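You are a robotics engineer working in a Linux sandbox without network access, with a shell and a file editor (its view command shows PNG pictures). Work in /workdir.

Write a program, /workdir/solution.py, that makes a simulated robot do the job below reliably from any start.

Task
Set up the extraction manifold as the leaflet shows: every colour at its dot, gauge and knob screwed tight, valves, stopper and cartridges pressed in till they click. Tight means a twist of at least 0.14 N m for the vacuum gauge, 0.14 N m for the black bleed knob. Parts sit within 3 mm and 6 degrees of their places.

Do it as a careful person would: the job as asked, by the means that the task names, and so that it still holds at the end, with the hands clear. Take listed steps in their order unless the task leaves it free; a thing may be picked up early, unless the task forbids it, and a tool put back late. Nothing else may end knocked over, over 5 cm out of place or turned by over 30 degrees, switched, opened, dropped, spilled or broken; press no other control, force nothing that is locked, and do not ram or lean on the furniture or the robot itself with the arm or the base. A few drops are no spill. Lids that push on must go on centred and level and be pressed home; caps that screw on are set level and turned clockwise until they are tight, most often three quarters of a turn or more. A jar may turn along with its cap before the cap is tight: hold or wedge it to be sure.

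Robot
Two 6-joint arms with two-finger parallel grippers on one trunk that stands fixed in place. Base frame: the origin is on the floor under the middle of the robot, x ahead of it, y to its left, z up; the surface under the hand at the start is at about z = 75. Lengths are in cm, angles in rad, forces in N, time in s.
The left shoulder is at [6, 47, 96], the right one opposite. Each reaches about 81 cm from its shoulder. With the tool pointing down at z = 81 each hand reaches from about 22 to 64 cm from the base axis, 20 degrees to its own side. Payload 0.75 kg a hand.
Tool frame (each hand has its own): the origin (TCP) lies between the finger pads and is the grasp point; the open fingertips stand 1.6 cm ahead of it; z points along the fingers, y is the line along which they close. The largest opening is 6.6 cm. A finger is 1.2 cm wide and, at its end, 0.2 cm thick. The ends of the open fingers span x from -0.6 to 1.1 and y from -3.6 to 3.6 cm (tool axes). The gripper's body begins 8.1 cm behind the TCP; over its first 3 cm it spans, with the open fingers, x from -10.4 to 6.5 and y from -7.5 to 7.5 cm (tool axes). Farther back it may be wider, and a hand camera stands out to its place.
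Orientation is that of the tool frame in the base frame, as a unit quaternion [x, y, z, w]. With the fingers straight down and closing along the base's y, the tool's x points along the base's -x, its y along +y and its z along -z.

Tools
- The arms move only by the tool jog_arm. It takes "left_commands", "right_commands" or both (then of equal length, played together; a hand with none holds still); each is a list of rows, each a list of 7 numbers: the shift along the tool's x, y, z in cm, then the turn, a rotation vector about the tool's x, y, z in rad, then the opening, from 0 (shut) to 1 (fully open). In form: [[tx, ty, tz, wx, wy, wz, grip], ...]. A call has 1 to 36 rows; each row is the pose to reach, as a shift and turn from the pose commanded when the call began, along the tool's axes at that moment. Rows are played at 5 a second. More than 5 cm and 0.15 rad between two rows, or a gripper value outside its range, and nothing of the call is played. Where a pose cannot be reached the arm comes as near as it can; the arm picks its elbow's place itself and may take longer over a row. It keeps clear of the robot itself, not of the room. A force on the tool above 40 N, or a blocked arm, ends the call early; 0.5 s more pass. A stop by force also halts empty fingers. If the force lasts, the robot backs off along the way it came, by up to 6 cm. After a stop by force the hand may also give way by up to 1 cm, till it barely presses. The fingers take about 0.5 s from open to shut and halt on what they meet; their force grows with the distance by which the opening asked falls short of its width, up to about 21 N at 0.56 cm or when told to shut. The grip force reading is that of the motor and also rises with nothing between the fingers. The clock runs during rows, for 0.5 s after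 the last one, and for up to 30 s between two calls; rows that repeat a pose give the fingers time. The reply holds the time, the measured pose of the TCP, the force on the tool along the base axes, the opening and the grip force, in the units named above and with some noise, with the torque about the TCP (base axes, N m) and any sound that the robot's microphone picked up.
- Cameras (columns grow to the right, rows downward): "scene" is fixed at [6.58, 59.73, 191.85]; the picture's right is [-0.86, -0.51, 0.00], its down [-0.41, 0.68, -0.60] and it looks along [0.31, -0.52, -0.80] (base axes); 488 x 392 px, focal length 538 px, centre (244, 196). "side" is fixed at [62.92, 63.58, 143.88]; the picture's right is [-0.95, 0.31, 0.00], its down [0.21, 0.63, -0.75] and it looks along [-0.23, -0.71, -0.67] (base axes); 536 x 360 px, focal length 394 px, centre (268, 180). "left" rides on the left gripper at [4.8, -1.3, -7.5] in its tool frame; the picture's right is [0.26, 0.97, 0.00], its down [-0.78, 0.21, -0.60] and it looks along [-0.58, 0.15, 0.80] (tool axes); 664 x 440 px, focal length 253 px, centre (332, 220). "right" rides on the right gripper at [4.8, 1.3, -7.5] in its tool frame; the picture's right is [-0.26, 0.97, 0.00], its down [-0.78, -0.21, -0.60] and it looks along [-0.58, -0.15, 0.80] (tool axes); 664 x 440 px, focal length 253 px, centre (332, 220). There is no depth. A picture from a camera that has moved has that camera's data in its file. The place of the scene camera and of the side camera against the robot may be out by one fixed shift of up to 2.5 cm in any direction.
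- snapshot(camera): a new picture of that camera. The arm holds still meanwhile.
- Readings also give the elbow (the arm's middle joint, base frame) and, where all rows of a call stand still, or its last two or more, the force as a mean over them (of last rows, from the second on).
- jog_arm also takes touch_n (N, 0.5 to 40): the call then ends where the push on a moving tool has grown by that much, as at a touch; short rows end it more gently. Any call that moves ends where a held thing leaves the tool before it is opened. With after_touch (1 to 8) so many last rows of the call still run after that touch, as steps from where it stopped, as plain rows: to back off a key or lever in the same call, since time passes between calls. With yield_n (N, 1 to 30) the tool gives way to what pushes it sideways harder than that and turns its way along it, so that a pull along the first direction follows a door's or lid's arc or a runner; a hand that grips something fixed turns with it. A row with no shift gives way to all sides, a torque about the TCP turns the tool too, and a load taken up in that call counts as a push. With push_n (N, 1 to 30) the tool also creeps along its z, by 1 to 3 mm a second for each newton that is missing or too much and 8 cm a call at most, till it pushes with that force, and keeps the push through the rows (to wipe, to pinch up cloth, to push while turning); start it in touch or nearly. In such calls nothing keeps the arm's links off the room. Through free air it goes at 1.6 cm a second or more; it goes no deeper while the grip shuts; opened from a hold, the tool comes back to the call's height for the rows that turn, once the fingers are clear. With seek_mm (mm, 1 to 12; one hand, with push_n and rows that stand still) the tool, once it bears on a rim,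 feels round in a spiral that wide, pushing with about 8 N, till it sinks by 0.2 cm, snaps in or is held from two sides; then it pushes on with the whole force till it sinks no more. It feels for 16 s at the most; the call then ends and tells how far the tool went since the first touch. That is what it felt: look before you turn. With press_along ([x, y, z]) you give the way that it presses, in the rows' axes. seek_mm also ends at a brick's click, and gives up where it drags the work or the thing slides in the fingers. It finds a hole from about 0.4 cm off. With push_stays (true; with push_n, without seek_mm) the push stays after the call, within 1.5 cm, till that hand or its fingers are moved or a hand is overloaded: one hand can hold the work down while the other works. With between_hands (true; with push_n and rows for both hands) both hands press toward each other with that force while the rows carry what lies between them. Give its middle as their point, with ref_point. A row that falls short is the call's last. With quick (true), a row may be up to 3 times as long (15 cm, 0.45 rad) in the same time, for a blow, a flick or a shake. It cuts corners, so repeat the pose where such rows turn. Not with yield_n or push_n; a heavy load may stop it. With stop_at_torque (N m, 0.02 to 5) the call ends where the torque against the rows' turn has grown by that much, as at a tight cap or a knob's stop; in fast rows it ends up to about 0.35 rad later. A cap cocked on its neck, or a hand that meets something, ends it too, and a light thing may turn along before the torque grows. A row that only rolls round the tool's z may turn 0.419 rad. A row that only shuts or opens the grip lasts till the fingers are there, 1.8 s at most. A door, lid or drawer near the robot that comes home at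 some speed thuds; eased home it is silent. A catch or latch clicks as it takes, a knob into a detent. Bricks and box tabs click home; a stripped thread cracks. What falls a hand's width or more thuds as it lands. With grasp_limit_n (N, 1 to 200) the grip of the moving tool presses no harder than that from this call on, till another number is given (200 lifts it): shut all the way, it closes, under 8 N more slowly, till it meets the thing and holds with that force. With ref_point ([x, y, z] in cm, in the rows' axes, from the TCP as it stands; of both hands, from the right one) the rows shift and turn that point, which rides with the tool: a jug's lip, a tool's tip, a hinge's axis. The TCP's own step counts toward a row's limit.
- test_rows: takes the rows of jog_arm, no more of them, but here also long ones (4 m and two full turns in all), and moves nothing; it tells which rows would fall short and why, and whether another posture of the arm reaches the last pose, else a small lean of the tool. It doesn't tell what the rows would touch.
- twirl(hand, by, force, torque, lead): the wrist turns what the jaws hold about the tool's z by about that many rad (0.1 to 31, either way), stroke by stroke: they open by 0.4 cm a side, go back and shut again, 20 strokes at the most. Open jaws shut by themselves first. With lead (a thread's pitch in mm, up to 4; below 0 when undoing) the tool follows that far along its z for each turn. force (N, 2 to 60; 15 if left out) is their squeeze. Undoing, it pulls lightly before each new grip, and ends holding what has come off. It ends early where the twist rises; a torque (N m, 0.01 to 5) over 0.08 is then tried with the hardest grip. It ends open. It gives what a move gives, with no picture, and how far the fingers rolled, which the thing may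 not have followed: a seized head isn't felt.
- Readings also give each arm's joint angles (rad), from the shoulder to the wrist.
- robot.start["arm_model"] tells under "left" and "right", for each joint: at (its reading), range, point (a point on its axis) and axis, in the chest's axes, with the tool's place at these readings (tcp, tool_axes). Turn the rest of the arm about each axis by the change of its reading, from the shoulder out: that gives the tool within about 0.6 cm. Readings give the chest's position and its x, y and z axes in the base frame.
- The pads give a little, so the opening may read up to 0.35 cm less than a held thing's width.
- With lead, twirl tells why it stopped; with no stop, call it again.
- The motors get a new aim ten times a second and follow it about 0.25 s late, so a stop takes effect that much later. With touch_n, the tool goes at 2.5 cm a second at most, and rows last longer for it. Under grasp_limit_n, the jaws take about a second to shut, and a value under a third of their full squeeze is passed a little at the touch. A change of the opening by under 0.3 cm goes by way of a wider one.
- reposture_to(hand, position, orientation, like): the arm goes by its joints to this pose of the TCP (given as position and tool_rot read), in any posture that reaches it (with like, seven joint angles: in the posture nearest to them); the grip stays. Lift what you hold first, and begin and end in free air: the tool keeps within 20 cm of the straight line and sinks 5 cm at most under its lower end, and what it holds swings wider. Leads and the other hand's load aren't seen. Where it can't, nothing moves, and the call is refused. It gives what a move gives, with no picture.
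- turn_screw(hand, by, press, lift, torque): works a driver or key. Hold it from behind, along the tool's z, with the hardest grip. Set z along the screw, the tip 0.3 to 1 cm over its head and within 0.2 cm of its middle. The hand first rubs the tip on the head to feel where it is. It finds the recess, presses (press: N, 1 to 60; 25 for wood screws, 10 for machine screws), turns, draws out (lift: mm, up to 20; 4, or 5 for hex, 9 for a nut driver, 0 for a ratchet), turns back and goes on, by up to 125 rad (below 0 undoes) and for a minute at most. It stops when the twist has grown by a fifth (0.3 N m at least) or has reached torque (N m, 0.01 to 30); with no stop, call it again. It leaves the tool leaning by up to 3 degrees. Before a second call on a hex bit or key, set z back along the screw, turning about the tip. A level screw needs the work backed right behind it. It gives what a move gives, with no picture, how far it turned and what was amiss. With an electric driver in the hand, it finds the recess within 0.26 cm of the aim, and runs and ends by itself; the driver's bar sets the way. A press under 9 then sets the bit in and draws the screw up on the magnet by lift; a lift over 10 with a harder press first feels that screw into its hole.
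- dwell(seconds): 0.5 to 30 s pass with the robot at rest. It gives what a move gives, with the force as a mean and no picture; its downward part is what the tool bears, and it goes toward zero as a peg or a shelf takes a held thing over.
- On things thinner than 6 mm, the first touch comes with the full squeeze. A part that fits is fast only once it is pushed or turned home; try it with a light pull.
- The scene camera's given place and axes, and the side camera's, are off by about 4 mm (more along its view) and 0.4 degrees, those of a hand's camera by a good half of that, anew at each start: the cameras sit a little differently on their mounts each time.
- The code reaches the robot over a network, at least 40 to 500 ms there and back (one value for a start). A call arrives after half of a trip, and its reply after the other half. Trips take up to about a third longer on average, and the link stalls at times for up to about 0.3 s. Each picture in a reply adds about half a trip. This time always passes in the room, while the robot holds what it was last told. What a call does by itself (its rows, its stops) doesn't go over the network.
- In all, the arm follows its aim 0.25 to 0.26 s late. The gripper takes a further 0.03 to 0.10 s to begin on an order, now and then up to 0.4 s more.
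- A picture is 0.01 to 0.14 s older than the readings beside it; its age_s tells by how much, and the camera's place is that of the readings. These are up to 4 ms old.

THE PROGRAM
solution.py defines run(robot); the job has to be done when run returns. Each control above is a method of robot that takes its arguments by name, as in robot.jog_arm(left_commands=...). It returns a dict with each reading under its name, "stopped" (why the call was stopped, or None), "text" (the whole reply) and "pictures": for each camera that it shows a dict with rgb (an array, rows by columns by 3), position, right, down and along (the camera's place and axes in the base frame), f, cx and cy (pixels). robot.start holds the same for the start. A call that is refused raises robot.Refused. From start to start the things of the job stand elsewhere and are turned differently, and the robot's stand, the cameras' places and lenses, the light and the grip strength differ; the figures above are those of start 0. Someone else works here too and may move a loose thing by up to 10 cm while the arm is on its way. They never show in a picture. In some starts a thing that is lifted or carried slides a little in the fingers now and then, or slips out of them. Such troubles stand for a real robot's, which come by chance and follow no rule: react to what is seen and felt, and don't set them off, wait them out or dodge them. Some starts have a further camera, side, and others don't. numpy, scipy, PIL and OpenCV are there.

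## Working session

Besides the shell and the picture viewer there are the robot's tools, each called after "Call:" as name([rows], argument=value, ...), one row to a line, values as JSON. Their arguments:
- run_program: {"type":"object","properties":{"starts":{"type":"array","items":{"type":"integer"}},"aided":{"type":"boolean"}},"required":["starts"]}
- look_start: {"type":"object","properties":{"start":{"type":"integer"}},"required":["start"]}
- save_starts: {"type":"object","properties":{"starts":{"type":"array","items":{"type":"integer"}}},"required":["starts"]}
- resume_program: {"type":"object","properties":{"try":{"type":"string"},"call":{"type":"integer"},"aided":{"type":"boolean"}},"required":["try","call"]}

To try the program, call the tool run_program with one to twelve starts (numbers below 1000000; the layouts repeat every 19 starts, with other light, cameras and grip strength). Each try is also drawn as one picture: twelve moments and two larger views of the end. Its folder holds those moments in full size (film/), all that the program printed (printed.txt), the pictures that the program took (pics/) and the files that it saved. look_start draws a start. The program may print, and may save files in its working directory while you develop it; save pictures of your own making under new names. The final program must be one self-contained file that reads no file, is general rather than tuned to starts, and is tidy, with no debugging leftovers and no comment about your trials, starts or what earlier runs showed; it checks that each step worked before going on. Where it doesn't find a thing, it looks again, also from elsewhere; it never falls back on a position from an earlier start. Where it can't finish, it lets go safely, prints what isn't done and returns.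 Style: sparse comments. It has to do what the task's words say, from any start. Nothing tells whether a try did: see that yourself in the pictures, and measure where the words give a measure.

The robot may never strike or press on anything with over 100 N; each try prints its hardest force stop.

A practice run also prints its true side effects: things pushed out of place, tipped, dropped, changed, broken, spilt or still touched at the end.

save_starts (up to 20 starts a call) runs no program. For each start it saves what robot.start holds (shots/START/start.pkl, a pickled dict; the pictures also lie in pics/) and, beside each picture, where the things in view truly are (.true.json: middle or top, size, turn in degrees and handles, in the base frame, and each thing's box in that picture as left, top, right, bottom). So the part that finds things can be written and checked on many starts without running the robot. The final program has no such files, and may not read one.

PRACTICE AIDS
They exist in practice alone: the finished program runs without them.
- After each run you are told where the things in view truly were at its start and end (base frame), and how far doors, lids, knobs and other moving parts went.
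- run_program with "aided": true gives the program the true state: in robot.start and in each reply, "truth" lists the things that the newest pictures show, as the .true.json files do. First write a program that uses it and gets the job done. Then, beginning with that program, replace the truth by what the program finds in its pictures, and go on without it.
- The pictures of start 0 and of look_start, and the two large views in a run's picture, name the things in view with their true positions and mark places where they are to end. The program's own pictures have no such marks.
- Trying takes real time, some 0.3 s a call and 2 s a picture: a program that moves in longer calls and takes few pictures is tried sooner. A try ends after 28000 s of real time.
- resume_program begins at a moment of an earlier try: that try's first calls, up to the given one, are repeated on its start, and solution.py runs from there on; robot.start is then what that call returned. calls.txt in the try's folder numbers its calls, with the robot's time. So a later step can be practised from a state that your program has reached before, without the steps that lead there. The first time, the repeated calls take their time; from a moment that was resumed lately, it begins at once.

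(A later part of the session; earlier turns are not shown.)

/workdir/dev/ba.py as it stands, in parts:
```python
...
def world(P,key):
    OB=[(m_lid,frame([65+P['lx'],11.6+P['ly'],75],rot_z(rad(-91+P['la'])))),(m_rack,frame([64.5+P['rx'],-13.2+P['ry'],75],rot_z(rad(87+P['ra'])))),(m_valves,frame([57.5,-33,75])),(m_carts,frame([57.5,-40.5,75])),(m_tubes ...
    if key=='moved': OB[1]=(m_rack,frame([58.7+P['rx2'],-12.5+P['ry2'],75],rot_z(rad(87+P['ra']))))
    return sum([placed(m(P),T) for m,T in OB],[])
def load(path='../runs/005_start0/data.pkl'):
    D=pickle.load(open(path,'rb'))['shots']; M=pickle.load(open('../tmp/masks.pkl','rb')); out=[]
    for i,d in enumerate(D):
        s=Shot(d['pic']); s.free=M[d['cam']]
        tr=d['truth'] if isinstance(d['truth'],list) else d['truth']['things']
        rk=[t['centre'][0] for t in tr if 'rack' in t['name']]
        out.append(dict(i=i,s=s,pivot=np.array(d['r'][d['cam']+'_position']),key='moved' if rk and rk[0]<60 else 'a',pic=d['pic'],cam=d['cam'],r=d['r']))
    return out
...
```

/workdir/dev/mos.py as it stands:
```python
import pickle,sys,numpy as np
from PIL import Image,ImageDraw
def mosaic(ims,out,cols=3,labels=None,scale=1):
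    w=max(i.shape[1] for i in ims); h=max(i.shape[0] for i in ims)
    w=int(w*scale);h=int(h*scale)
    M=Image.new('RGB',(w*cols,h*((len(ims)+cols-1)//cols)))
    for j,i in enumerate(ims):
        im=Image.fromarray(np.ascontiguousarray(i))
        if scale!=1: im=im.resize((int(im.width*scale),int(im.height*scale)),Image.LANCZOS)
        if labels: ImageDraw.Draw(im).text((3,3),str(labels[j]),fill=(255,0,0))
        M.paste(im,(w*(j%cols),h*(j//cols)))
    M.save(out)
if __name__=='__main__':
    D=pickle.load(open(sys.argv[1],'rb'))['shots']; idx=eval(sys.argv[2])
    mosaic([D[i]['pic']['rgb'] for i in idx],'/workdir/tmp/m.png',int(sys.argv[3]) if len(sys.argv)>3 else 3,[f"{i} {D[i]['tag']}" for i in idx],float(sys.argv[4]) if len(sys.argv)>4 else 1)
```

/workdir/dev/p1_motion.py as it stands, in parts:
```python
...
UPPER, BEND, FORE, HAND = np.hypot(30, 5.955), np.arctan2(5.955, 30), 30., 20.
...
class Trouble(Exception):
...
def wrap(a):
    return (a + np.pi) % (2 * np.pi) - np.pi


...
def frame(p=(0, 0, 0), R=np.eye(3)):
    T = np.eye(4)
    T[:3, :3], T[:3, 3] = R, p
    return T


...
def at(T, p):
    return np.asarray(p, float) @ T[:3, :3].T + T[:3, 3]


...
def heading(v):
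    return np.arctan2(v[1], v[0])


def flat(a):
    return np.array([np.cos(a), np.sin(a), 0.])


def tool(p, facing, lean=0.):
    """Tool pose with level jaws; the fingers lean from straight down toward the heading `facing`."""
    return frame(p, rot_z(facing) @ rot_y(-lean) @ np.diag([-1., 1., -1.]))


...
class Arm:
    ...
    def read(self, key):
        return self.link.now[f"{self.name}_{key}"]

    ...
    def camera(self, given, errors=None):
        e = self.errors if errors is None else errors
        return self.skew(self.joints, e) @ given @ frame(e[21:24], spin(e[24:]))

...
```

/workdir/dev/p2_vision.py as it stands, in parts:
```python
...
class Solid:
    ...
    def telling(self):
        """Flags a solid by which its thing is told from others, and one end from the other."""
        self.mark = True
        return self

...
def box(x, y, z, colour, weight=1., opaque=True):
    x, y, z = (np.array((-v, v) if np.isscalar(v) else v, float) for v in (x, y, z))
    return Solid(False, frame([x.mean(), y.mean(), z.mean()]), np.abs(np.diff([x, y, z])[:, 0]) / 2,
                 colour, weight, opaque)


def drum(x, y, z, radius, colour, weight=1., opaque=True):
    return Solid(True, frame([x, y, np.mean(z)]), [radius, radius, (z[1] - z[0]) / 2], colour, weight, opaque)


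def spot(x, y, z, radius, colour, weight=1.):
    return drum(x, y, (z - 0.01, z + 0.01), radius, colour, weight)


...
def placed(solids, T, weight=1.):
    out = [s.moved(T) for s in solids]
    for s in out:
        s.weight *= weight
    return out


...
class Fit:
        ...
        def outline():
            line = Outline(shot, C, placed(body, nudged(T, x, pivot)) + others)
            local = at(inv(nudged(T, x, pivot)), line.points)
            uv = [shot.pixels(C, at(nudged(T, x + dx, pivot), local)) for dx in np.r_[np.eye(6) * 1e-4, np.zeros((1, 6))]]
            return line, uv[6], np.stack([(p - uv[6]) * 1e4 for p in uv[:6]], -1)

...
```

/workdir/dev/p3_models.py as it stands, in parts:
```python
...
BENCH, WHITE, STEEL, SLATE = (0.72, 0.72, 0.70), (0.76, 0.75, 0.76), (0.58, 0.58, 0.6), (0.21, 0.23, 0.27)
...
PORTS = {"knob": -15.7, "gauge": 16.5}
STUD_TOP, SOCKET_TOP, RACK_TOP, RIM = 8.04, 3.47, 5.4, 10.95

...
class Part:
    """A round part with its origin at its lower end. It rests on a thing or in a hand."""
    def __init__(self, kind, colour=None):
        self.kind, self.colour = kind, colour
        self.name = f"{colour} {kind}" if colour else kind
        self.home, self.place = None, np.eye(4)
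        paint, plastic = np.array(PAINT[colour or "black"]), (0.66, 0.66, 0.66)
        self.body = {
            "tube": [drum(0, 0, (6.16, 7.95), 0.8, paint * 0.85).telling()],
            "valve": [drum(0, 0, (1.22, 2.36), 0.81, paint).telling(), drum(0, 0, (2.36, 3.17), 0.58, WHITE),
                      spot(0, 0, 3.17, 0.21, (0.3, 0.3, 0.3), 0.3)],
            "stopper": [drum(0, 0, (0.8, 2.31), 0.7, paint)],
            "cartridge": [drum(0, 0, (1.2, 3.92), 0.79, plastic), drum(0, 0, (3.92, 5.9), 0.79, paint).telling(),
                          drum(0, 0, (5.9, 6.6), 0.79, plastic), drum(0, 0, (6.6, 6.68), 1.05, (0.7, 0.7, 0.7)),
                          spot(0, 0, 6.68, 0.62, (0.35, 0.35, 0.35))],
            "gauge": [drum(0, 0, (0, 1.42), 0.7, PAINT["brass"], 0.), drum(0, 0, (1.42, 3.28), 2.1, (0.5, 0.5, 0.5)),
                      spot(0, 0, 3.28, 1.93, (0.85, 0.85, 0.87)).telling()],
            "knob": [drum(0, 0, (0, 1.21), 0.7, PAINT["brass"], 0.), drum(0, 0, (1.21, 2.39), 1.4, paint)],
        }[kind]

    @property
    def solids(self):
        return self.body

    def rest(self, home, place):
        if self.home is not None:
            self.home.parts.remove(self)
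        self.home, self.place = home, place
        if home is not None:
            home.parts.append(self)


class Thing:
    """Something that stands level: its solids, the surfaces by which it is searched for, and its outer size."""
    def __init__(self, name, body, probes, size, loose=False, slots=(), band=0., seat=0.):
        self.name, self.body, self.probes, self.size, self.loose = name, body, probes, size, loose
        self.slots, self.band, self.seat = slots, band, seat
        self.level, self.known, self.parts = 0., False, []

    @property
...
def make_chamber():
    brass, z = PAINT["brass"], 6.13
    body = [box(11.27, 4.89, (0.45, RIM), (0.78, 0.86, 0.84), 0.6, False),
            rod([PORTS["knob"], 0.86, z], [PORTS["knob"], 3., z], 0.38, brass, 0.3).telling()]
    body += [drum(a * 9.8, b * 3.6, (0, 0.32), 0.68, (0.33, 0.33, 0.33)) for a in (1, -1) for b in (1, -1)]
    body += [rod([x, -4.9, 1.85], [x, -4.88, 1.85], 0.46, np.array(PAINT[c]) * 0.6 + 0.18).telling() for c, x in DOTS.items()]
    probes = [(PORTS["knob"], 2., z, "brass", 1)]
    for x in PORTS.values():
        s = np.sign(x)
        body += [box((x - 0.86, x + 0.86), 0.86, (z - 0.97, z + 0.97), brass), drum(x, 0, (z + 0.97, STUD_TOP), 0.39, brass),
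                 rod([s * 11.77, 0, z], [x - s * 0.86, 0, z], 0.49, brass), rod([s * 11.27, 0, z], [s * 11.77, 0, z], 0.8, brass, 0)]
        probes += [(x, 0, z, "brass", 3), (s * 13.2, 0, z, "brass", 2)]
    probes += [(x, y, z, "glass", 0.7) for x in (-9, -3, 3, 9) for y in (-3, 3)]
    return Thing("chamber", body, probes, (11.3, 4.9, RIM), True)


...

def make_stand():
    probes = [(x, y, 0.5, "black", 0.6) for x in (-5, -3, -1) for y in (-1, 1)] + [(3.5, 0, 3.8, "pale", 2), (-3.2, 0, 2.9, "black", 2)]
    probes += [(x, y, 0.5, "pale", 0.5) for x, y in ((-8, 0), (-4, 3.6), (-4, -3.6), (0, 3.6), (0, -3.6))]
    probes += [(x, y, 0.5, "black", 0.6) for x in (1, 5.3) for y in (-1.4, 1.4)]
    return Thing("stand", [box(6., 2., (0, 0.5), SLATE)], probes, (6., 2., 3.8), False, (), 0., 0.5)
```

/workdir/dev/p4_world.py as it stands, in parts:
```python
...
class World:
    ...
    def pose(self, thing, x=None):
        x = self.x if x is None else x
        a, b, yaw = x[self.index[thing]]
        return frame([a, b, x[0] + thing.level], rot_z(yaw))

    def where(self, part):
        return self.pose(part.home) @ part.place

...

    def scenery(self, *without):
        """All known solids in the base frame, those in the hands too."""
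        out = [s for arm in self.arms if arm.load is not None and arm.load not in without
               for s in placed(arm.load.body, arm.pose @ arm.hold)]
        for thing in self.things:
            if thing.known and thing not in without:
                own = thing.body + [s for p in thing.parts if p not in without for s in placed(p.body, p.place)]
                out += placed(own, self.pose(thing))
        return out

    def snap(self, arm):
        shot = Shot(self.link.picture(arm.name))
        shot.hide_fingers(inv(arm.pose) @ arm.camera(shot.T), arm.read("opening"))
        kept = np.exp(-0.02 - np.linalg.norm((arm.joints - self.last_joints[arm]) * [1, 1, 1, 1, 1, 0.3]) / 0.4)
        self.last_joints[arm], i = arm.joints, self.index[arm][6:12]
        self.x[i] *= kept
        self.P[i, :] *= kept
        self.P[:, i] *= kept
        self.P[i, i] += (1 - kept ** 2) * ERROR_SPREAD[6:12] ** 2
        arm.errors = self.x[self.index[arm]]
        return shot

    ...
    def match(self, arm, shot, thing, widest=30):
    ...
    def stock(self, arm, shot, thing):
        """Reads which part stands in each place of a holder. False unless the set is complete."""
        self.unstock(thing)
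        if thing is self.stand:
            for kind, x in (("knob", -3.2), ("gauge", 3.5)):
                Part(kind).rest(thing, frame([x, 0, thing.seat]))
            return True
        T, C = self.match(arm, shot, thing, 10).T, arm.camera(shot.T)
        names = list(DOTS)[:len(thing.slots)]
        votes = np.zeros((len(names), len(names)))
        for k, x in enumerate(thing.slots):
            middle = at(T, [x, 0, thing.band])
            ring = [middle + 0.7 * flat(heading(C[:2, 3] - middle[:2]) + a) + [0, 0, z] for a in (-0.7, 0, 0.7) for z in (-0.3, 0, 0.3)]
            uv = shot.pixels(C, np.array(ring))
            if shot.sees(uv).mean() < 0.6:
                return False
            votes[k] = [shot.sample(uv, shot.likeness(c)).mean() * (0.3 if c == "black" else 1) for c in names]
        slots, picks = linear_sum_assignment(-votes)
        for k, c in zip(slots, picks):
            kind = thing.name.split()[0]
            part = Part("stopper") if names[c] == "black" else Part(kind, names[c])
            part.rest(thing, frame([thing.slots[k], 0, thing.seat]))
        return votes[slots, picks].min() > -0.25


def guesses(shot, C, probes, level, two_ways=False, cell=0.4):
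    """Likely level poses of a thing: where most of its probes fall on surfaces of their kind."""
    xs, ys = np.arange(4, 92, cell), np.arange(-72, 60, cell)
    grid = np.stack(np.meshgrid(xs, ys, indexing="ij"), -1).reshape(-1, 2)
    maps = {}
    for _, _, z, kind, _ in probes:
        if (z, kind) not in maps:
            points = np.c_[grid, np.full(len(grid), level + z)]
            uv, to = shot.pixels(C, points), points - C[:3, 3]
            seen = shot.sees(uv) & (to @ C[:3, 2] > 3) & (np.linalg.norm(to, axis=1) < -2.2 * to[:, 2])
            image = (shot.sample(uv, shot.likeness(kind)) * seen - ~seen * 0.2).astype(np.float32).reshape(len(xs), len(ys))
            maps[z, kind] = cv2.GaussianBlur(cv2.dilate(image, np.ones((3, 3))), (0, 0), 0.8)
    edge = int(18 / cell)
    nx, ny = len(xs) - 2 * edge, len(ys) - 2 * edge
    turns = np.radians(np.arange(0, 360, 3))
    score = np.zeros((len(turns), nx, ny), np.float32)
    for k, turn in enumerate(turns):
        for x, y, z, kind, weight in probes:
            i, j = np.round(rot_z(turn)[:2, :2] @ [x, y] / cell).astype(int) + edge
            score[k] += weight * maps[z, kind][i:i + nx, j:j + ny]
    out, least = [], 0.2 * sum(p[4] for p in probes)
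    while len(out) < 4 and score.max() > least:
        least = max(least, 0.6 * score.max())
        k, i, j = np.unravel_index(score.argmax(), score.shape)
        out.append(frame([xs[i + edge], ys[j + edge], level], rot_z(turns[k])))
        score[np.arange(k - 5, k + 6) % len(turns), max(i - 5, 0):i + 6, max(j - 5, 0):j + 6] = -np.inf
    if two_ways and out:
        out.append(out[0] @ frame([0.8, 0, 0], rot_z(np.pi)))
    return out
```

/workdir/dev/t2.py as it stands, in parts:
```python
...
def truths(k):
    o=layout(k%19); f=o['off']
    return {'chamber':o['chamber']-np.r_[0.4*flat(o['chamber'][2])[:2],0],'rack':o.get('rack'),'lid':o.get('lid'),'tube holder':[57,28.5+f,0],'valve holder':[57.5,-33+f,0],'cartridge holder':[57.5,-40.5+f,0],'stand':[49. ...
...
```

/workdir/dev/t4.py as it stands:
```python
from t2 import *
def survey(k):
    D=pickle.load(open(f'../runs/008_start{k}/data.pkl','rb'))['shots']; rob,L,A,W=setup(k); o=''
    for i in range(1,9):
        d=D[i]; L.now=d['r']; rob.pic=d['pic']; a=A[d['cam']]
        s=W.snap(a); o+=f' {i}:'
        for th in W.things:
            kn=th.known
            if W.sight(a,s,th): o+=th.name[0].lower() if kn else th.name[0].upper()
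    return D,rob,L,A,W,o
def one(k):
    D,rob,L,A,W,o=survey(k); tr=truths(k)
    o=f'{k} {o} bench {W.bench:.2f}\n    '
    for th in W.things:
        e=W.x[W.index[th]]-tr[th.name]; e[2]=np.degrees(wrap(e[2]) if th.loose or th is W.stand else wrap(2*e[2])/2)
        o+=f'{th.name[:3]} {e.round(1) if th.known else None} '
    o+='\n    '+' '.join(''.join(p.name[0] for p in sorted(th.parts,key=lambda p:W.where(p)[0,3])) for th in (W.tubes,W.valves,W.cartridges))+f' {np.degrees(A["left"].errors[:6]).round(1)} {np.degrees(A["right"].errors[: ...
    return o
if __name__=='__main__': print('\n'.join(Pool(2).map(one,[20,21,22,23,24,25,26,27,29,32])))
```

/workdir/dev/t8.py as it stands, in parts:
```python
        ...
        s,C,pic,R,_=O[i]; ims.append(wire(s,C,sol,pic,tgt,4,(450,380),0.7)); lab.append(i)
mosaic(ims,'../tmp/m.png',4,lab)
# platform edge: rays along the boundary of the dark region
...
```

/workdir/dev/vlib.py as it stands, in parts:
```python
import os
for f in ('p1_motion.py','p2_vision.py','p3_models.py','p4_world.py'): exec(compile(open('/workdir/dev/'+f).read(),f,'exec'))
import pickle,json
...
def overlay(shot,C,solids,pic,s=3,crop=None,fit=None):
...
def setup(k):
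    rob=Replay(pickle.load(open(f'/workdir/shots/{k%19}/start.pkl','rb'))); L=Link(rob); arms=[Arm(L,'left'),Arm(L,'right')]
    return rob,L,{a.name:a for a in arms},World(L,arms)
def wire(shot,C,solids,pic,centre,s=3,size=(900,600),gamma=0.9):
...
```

View /workdir/tmp/m.png

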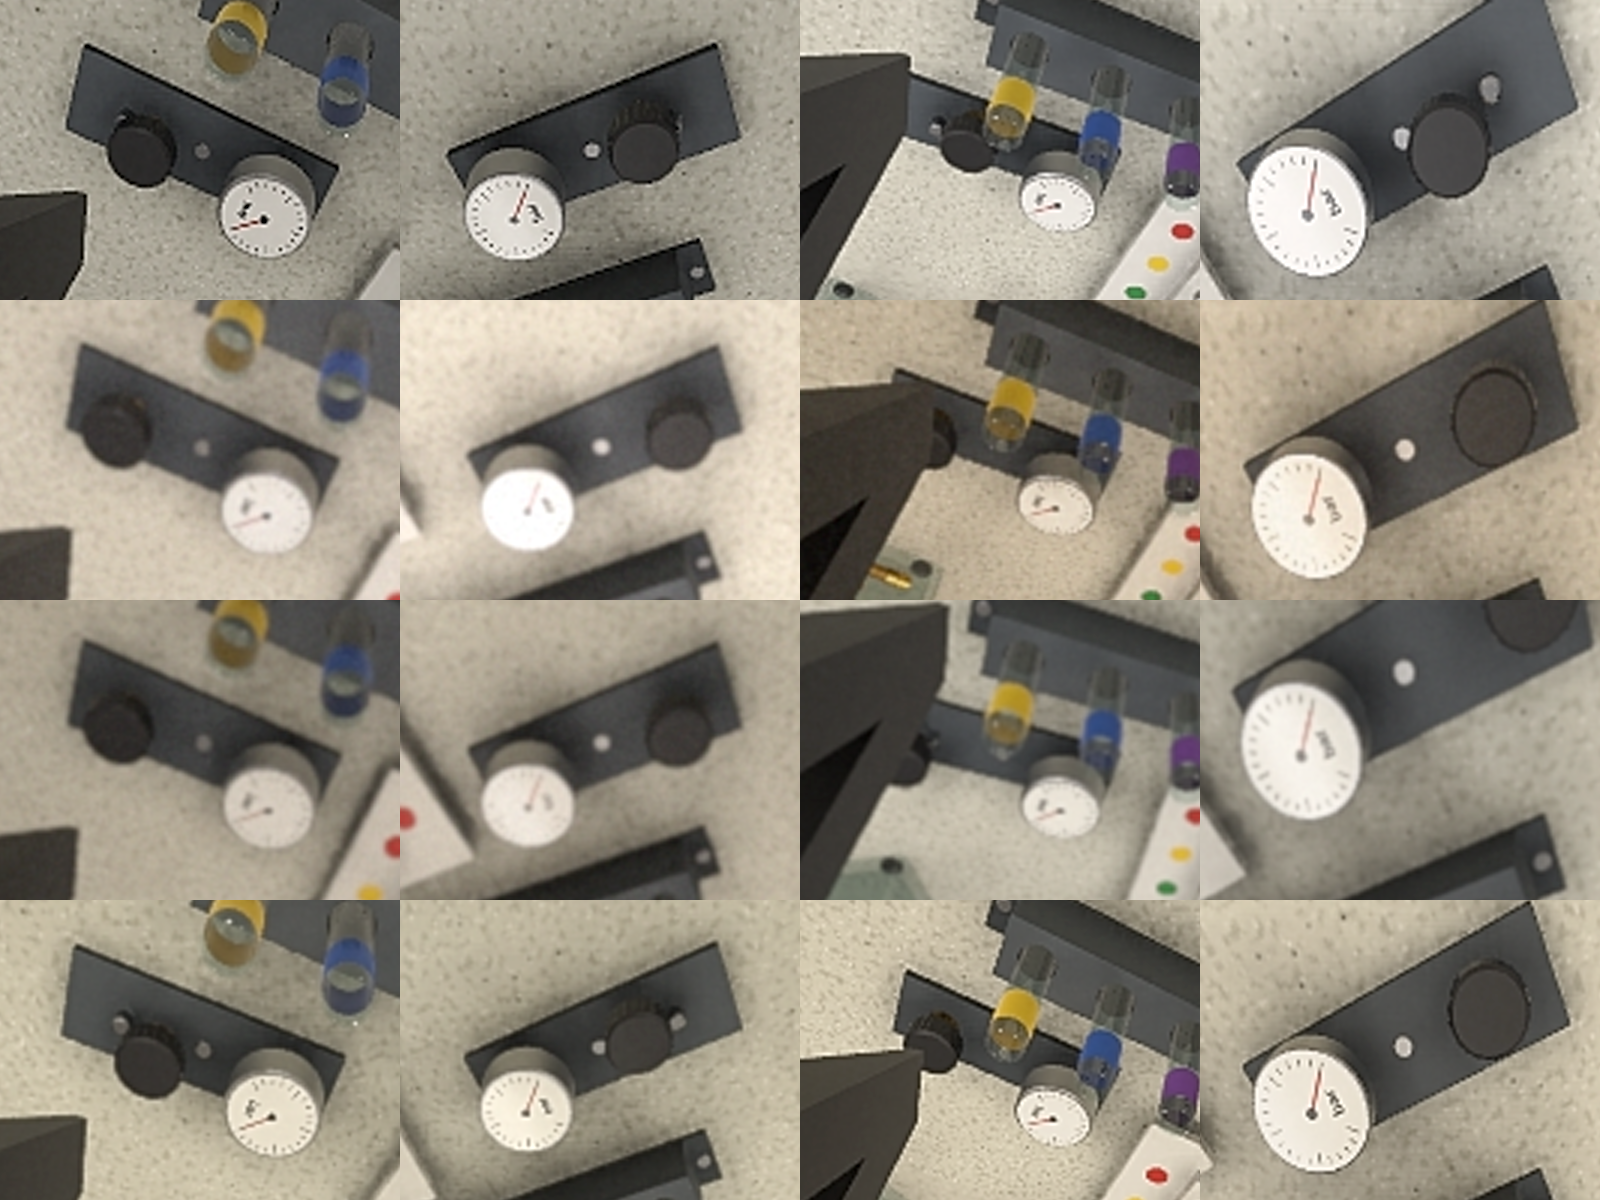

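```bash
cd /workdir/dev; cat > t9.py <<'E'
from t4 import *
def one(k):
    D=pickle.load(open(f'../runs/008_start{k}/data.pkl','rb'))['shots']; tr=truths(k); out=''; ims=[]
    for i in (1,4):
        rob,L,A,W=setup(k)
        d=D[i]; L.now=d['r']; rob.pic=d['pic']; a=A[d['cam']]; s=W.snap(a); th=W.stand
        G=guesses(s,a.camera(s.T),th.probes,75)
        out+=f'{k} {i}: '
        for T in G:
            W.put(th,T,.6,.04); W.stock(a,s,th); f=W.match(a,s,th,12)
            ok=np.linalg.norm(T[:2,3]-tr['stand'][:2])<3 and abs(heading(T[:2,0]))<.3
            m=f.good[np.array([x.mark for x in th.solids])[f.outline.owner]] if f.count else np.zeros(0)
            out+=f'[{"OK" if ok else ""} {f.share:.2f} {f.count:.0f} m{m.sum():.0f}/{len(m)}] '
            if ok: ims.append(overlay(s,a.camera(s.T)@np.eye(4),None,d['pic'],3,(400,300),f) if False else wire(s,a.camera(s.T),placed(th.solids,f.T),d['pic'],f.T[:3,3],3,(400,300)))
        out+='\n'
    return out,ims
if __name__=='__main__':
    R=Pool(2).map(one,[20,21,22,26,27,29,32,24]); print(''.join(r[0] for r in R)); mosaic(sum([r[1] for r in R],[])[:8],'../tmp/m.png',4)
E
python t9.py
```

```text
20 1: [ 0.41 28 m0/10] [ 0.43 28 m0/9] [OK 0.85 54 m8/8] [ 0.25 17 m9/9] 
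20 4: [ 0.30 16 m2/8] [ 0.16 10 m0/8] [ 0.44 23 m3/7] [ 0.40 23 m3/7] 
21 1: [ 0.26 16 m4/8] [ 0.40 26 m0/8] [ 0.37 23 m0/8] [ 0.45 25 m0/8] 
21 4: [ 0.21 13 m1/8] [ 0.30 13 m2/8] [ 0.12 8 m0/9] [ 0.23 13 m5/9] 
22 1: [ 0.27 18 m8/9] [ 0.16 10 m5/9] [OK 0.86 55 m9/9] [ 0.15 8 m3/9] 
22 4: [ 0.43 23 m0/7] [ 0.40 21 m0/8] [ 0.44 24 m0/7] [ 0.44 22 m1/7] 
26 1: [ 0.46 27 m2/8] [ 0.38 24 m1/9] [ 0.39 25 m0/8] [ 0.19 11 m3/7] 
26 4: [ 0.44 24 m1/8] [ 0.21 11 m3/8] [ 0.14 8 m1/8] [ 0.21 8 m2/7] 
27 1: [ 0.26 17 m8/9] [ 0.45 33 m0/11] [ 0.14 9 m0/9] [ 0.17 8 m2/8] 
27 4: [ 0.44 22 m1/8] [ 0.43 23 m0/7] [ 0.43 21 m1/7] [ 0.19 11 m3/8] 
29 1: [ 0.42 24 m0/7] [ 0.37 22 m0/7] [ 0.23 9 m0/2] [ 0.41 26 m0/8] 
29 4: [ 0.21 11 m3/8] [ 0.21 13 m3/8] [ 0.48 31 m1/9] [ 0.12 8 m1/9] 
32 1: [ 0.50 38 m1/11] [ 0.45 28 m1/9] [ 0.36 24 m9/9] [ 0.21 10 m1/9] 
32 4: [ 0.24 14 m4/7] [ 0.37 20 m0/7] [ 0.43 22 m0/8] [ 0.36 20 m0/7] 
24 1: [ 0.47 29 m2/8] [ 0.48 30 m2/8] [ 0.49 28 m2/9] [ 0.42 26 m2/8] 
24 4: [ 0.45 27 m0/8] [ 0.25 11 m3/7] [ 0.20 11 m4/8] [ 0.17 10 m4/8] 
```

View /workdir/tmp/m.png

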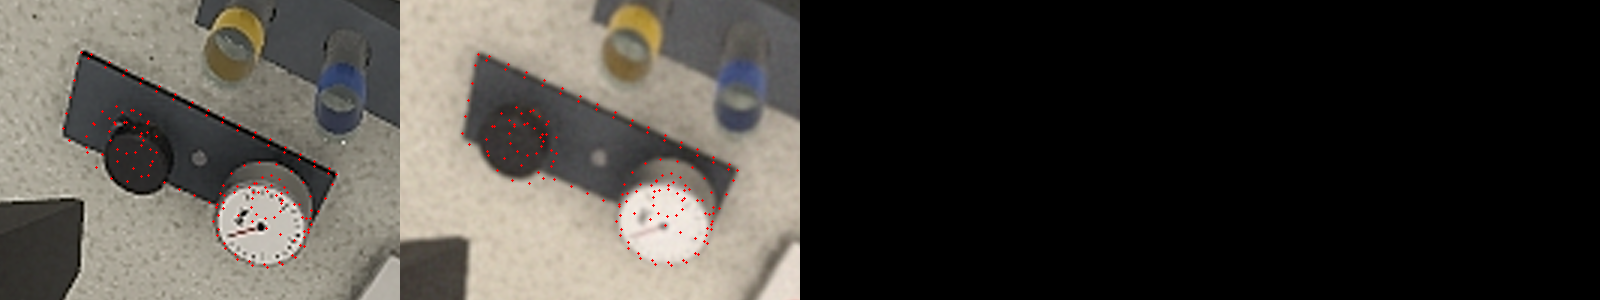

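```bash
cd /workdir/dev; python - <<'E'
s=open('p3_models.py').read()
a=s.index('def make_stand():')
s=s[:a]+'''def make_stand():
    probes = [(x, y, 0.5, "black", 0.6) for x in (-5, -3.5, -2, -0.8) for y in (-1.1, 1.1)]
    probes += [(3.5 + x, y, 3.8, "pale", 1) for x, y in ((0.9, 0), (-0.9, 0), (0, 0.9), (0, -0.9))]
    probes += [(x, y, 0.5, "pale", 0.5) for x in (-5.5, -0.5, 5) for y in (-3.3, 3.3)]
    probes += [(-7.5, 0, 0.5, "pale", 2), (7.5, 0, 0.5, "pale", 2)]
    probes += [(x, y, 0.5, "black", 0.6) for x in (1, 5.3) for y in (-1.3, 1.3)]
    body = [box(6., 2., (0, 0.5), SLATE), spot(0, 0, 0.55, 0.36, STEEL).telling()]
    return Thing("stand", body, probes, (6., 2., 1.5), False, (), 0., 0.5)
'''
open('p3_models.py','w').write(s)
s=open('p4_world.py').read()
s=s.replace('''            for kind, x in (("knob", -3.2), ("gauge", 3.5)):
                Part(kind).rest(thing, frame([x, 0, thing.seat]))
''','''            Part("gauge").rest(thing, frame([3.5, 0, thing.seat]))
''')
s=s.replace("while len(out) < 4 and","while len(out) < 6 and")
open('p4_world.py','w').write(s)
E
python t9.py
```

```text
20 1: [OK 0.94 65 m19/19] [ 0.41 29 m19/19] [ 0.22 13 m9/18] [ 0.81 53 m13/18] [ 0.23 15 m2/17] [ 0.35 23 m11/18] 
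20 4: [ 0.88 64 m15/19] [ 0.72 47 m10/19] [ 0.20 8 m4/15] [ 0.19 14 m7/19] [ 0.21 12 m5/16] [ 0.20 12 m3/17] 
21 1: [ 0.32 18 m3/16] [ 0.15 9 m4/17] [ 0.22 14 m4/17] [ 0.19 12 m5/17] [ 0.26 18 m2/18] [ 0.18 12 m2/17] 
21 4: [ 0.17 10 m4/18] [OK 0.64 35 m10/22] [ 0.30 14 m9/18] [ 0.13 11 m5/23] [ 0.30 19 m6/18] [ 0.22 15 m6/18] 
22 1: [ 0.24 17 m10/19] [OK 0.96 64 m19/19] [ 0.14 10 m6/19] [ 0.15 10 m6/19] [ 0.86 56 m15/18] [ 0.26 18 m11/19] 
22 4: [OK 0.91 62 m16/18] [ 0.51 35 m19/19] [ 0.18 10 m2/16] [ 0.20 13 m3/17] [ 0.30 16 m6/16] [ 0.18 10 m2/16] 
26 1: [ 0.21 12 m4/17] [ 0.20 13 m5/17] [ 0.23 11 m3/17] [ 0.18 12 m6/18] [ 0.17 11 m4/17] [ 0.28 18 m5/18] 
26 4: [ 0.15 10 m1/18] [OK 0.88 63 m11/20] [ 0.26 19 m12/21] [ 0.27 14 m8/18] [ 0.22 15 m4/18] [ 0.27 11 m7/17] 
27 1: [ 0.24 17 m10/19] [OK 0.93 64 m19/19] [ 0.16 10 m5/19] [ 0.20 10 m1/18] [ 0.14 10 m5/20] [ 0.20 13 m4/18] 
27 4: [OK 0.90 61 m18/18] [ 0.36 25 m12/19] [ 0.21 13 m4/17] [ 0.15 9 m6/17] [ 0.35 19 m6/16] [ 0.20 14 m4/19] 
29 1: [ 0.26 15 m7/17] [ 0.17 10 m5/17] [ 0.17 10 m6/17] [ 0.25 11 m8/17] [ 0.18 10 m2/16] [ 0.13 6 m4/16] 
29 4: [ 0.23 15 m6/19] [ 0.12 8 m3/19] [ 0.26 12 m9/18] [ 0.16 12 m6/19] [ 0.18 9 m3/18] [ 0.22 17 m4/19] 
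32 1: [OK 0.93 63 m19/19] [ 0.32 24 m17/19] [ 0.19 9 m2/18] [OK 0.93 64 m18/18] [ 0.49 38 m2/20] [ 0.14 10 m6/19] 
32 4: [OK 0.88 61 m12/19] [OK 0.90 61 m12/18] [ 0.29 11 m4/15] [ 0.32 16 m9/16] [ 0.19 10 m3/17] [ 0.23 14 m4/17] 
24 1: [ 0.59 35 m10/18] [ 0.15 9 m3/18] [ 0.19 14 m4/19] [ 0.25 12 m4/18] [ 0.33 21 m11/19] [ 0.28 17 m5/18] 
24 4: [ 0.64 34 m9/21] [ 0.23 16 m5/19] [ 0.24 18 m12/20] [ 0.31 14 m9/17] [ 0.44 24 m9/21] [ 0.38 35 m2/26] 
```

```bash
cd /workdir/dev; cat > p5_room.py <<'E'


# ---------------------------------------------------------------- room to move

PLATFORM, BACK, WRIST_REACH = 17.5, 72.5, 58.4


def shell(solids):
    """Points spread through the solids' boxes."""
    grids = [np.meshgrid(*[np.linspace(-h, h, int(h / 1.1) + 2) for h in s.half]) for s in solids]
    return np.vstack([at(s.T, np.stack(g, -1).reshape(-1, 3)) for s, g in zip(solids, grids)])


def hand_points(opening):
    """Points on the outside of the fingers and the underside of the gripper, in the tool frame."""
    points = [[x, y, -8.1] for x in np.linspace(-10.4, 6.5, 7) for y in np.linspace(-7.5, 7.5, 6)]
    for t in (0, 0.15, 0.3, 0.5, 0.75, 1):
        points += [[x, side * (opening / 2 + y), 1.7 - 7.7 * t] for side in (1, -1) for y in (0.9 * t, 0.2 + 2.9 * t)
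                   for x in np.linspace(-0.2 - 2.9 * t, 0.8 + 1.6 * t, 3)]
    return np.array(points)


class Ground:
    """A map of how high things stand, each grown sideways by a margin."""
    CELL, CORNER = 0.2, np.array([0., -70.])

    def __init__(self, world, margin, *without):
        self.top = np.full((450, 700), world.bench, np.float32)
        self.top[:int(PLATFORM / self.CELL)] += 8.5
        self.top[int(BACK / self.CELL):] += 6
        ring = np.array([flat(a)[:2] for a in np.arange(12) * np.pi / 6])
        blocks = []
        for s in world.scenery(*without, *(arm.load for arm in world.arms), blocks=True):
            outline = ring if s.round else np.array([[1, 1], [1, -1], [-1, -1], [-1, 1]])
            blocks.append(at(s.T, np.array([[*p, z] for p in outline for z in (1, -1)]) * s.half))
        for points in sorted(blocks, key=lambda p: p[:, 2].max()):
            cells = ((points[:, None, :2] + margin * ring).reshape(-1, 2) - self.CORNER) / self.CELL
            hull = cv2.convexHull(np.round(cells[:, ::-1] * 16).astype(np.int32))
            cv2.fillConvexPoly(self.top, hull, float(points[:, 2].max()), shift=4)

    def depth(self, points):
        """How far each point lies under the top of what stands there."""
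        cells = np.round((points[..., :2] - self.CORNER) / self.CELL).astype(int)
        return self.top[np.clip(cells[..., 0], 0, 449), np.clip(cells[..., 1], 0, 699)] - points[..., 2]


def carried(states, points, level):
    """Points of a level thing at each of the states (x, y, yaw)."""
    c, s = np.cos(states[..., 2:]), np.sin(states[..., 2:])
    x, y, z = np.asarray(points, float).T
    return np.stack([states[..., :1] + c * x - s * y, states[..., 1:2] + s * x + c * y, level + z + 0 * c], -1)


class Grip:
    """A way to take hold of a thing. `motion` is free, slide, or the point about which it then swings."""

    def __init__(self, arm, point, facing, lean, width, opening, motion="free"):
        self.arm, self.facing, self.lean, self.motion = arm, facing, lean, motion
        self.T, self.width, self.opening = tool(point, facing, lean), width, opening
        self.points = at(self.T, hand_points(opening))

    def strain(self, states, level):
        """By how many cm the arm falls short at each state, and how awkward it is there."""
        wrist = carried(states, [at(self.T, [0, 0, -HAND])], level)[..., 0, :] - self.arm.shoulder
        roll = np.abs(wrap(states[..., 2] + self.facing - np.arctan2(wrist[..., 1], wrist[..., 0])))
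        far = np.linalg.norm(wrist, axis=-1)
        short = np.maximum(far - WRIST_REACH, 0) + np.maximum(24 - far, 0) + 10 * np.maximum(roll - (1.1 if self.lean else 2.6), 0)
        return short, roll + 6 * self.lean + np.maximum(far - WRIST_REACH + 2, 0)

    def ways(self, state, wish, rng, n=48):
        """Ways along which the thing might be dragged, as states."""
        t = np.linspace(0, 1, 13)[:, None]
        if not isinstance(self.motion, str):
            square = wrap(2 * (wish[2] - state[2])) / 2
            turn = np.r_[square, square - np.sign(square) * np.pi, rng.uniform(-1.3, 1.3, 10)][:, None, None] * t
            pivot = carried(state, [self.motion], 0)[0]
            around = np.concatenate([np.broadcast_to(pivot[:2], (*turn.shape[:2], 2)), state[2] + turn], -1)
            return np.concatenate([carried(around, [-self.motion], 0)[..., 0, :2], state[2] + turn], -1)
        step = np.c_[rng.normal(0, 1, (n, 2)) * rng.uniform(2, 14, (n, 1)), rng.normal(0, 0.3, n) * (rng.random(n) < 0.6)]
        step[:6] = np.outer(rng.uniform(-14, 14, 6), flat(state[2]))
        step[6:24, :2] = (wish[:2] - state[:2]) * rng.uniform(0.1, 1, (18, 1)) + 0.3 * step[6:24, :2]
        step[6, :2] = wish[:2] - state[:2]
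        return state + step[:, None] * [1, 1, self.motion == "free"] * t


def plan_drag(world, thing, grips, wish, shortfall, seed):
    """The first grip of a cheap series of drags that brings the shortfall to nought, and its way."""
    hard, soft = Ground(world, 0.15, thing), Ground(world, 1.6, thing)
    body = shell(thing.blocks)
    body = body[np.argsort(body[:, 2], kind="stable")] + [0, 0, 0.2]
    body = body[np.unique(np.round(body[:, :2] / 1.2), axis=0, return_index=True)[1]]
    rng, level = np.random.default_rng(seed), world.bench + thing.level

    def rubbing(states, points):
        points = carried(states, points, level)
        return 10 * np.sqrt((hard.depth(points) > 0).sum(-1)) + np.sqrt((soft.depth(points) > 0).sum(-1))

    def effort(grip, states):
        short, awkward = grip.strain(states, level)
        return np.where(short > 0, 1e3, awkward + rubbing(states, grip.points))

    beam, best = [(0., 0., world.x[world.index[thing]], [])], None
    for _ in range(5):
        grown = []
        for _, cost, state, legs in beam:
            last = legs[-1][0] if legs else None
            usable = [g for g in grips if g.strain(state, level)[0] == 0]
            for grip in sorted(usable, key=lambda g: effort(g, state) - 100 * (g is last))[:3 if legs and len(usable) > 8 else 8]:
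                ways = grip.ways(state, wish, rng)
                step, rub = np.abs(ways[:, -1] - state), rubbing(ways, body)
                length = np.hypot(step[:, 0], step[:, 1]) + 10 * step[:, 2]
                costs = cost + (2 if grip is last else 12) + effort(grip, ways).max(1) * (0.5 if grip is last else 1) + \
                    length * (0.15 + 0.1 * rub.mean(1)) + np.maximum(rub.max(1) - rub[:, 0], 0) + rub[:, -1]
                short = shortfall(ways[:, -1])
                ranks = costs + 2.5 * short + 10 * (short > 0)
                for k in np.argsort(ranks)[:4]:
                    node = (ranks[k], costs[k], ways[k, -1], legs + [(grip, ways[k])])
                    if short[k] > 0:
                        grown.append(node)
                    elif best is None or node[0] < best[0]:
                        best = node
        spots = {}
        for node in sorted(grown, key=lambda node: node[0]):
            if node[1] < (best[0] - 5 if best else 500):
                spots.setdefault(tuple(np.round(node[2] / [4, 4, 0.4])), node)
        beam = list(spots.values())[:24]
    if best is None or best[0] > 500:
        raise Trouble(f"there is no way to drag the {thing.name}")
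    grip, way = best[3][0][0], []
    plan_drag.best = best  #D
    for other, states in best[3]:
        if other is not grip:
            break
        way += list(states[1:])
    return grip, way
E
python - <<'E'
s=open('p3_models.py').read()
s=s.replace('''            "tube": [drum(0, 0, (6.16, 7.95), 0.8, paint * 0.85).telling()],
''','''            "tube": [drum(0, 0, (6.16, 7.95), 0.8, paint * 0.85).telling()],
''')
s=s.replace('''        }[kind]

    @property
    def solids(self):
        return self.body
''','''        }[kind]
        self.length, self.width, self.grasp = SIZES[kind]
        self.blocks = self.body + [drum(0, 0, (0, self.length), min(self.width / 2, 0.8), WHITE)]
''')
s=s.replace('''STUD_TOP, SOCKET_TOP''','''# Length, width at the fingers, and height of the tool's origin over the part's lower end when it is held.
SIZES = {"tube": (8.8, 1.6, 7.8), "valve": (3.17, 1.62, 2.85), "stopper": (2.31, 1.4, 2.75), "cartridge": (6.68, 1.58, 5.2),
         "gauge": (3.28, 4.2, 2.7), "knob": (2.39, 2.8, 2.4)}
STUD_TOP, SOCKET_TOP''')
s=s.replace('''        self.level, self.known, self.parts = 0., False, []
''','''        self.level, self.known, self.parts, self.blocks = 0., False, [], body
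''')
s=s.replace('''    return Thing("chamber", body, probes, (11.3, 4.9, RIM), True)
''','''    chamber = Thing("chamber", body, probes, (11.3, 4.9, RIM), True)
    chamber.blocks = body[1:] + [box((s * 10.67, s * 11.27), 4.89, (0, RIM), WHITE) for s in (1, -1)] + \\
        [box(11.27, (s * 4.29, s * 4.89), (0, RIM), WHITE) for s in (1, -1)]
    return chamber
''')
s=s.replace("STUD_TOP, SOCKET_TOP, RACK_TOP, RIM = 8.04, 3.47, 5.4, 10.95","STUD_TOP, SOCKET_TOP, RACK_TOP, FLOOR, RIM = 8.04, 3.47, 5.4, 1.05, 10.95")
open('p3_models.py','w').write(s)
s=open('p4_world.py').read()
a=s.index('    def scenery('); b=s.index('    def snap(')
s=s[:a]+'''    def scenery(self, *without, blocks=False):
        """All known solids in the base frame, those in the hands too."""
        items = [(arm.load, arm.pose @ arm.hold) for arm in self.arms if arm.load is not None]
        for thing in self.things:
            if thing.known and thing not in without:
                items += [(thing, self.pose(thing))] + [(part, self.where(part)) for part in thing.parts]
        return [s for item, T in items if item not in without for s in placed(item.blocks if blocks else item.body, T)]

'''+s[b:]
open('p4_world.py','w').write(s)
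E
sed -i "s/'p4_world.py')/'p4_world.py','p5_room.py','p6_job.py')/" vlib.py; grep -n "snapshot\|jog_arm" ../runs/008_start20/calls.txt | head -8; ls ../runs/008_start20
```

```text
3:3 4.1 s snapshot
4:4 7.1 s jog_arm
5:5 7.3 s snapshot
6:6 9.8 s jog_arm
7:7 10.0 s snapshot
8:8 11.9 s jog_arm
9:9 12.1 s snapshot
10:10 16.2 s jog_arm
calls.txt
data.pkl
film
film.png
pics
printed.txt
solution.py
```

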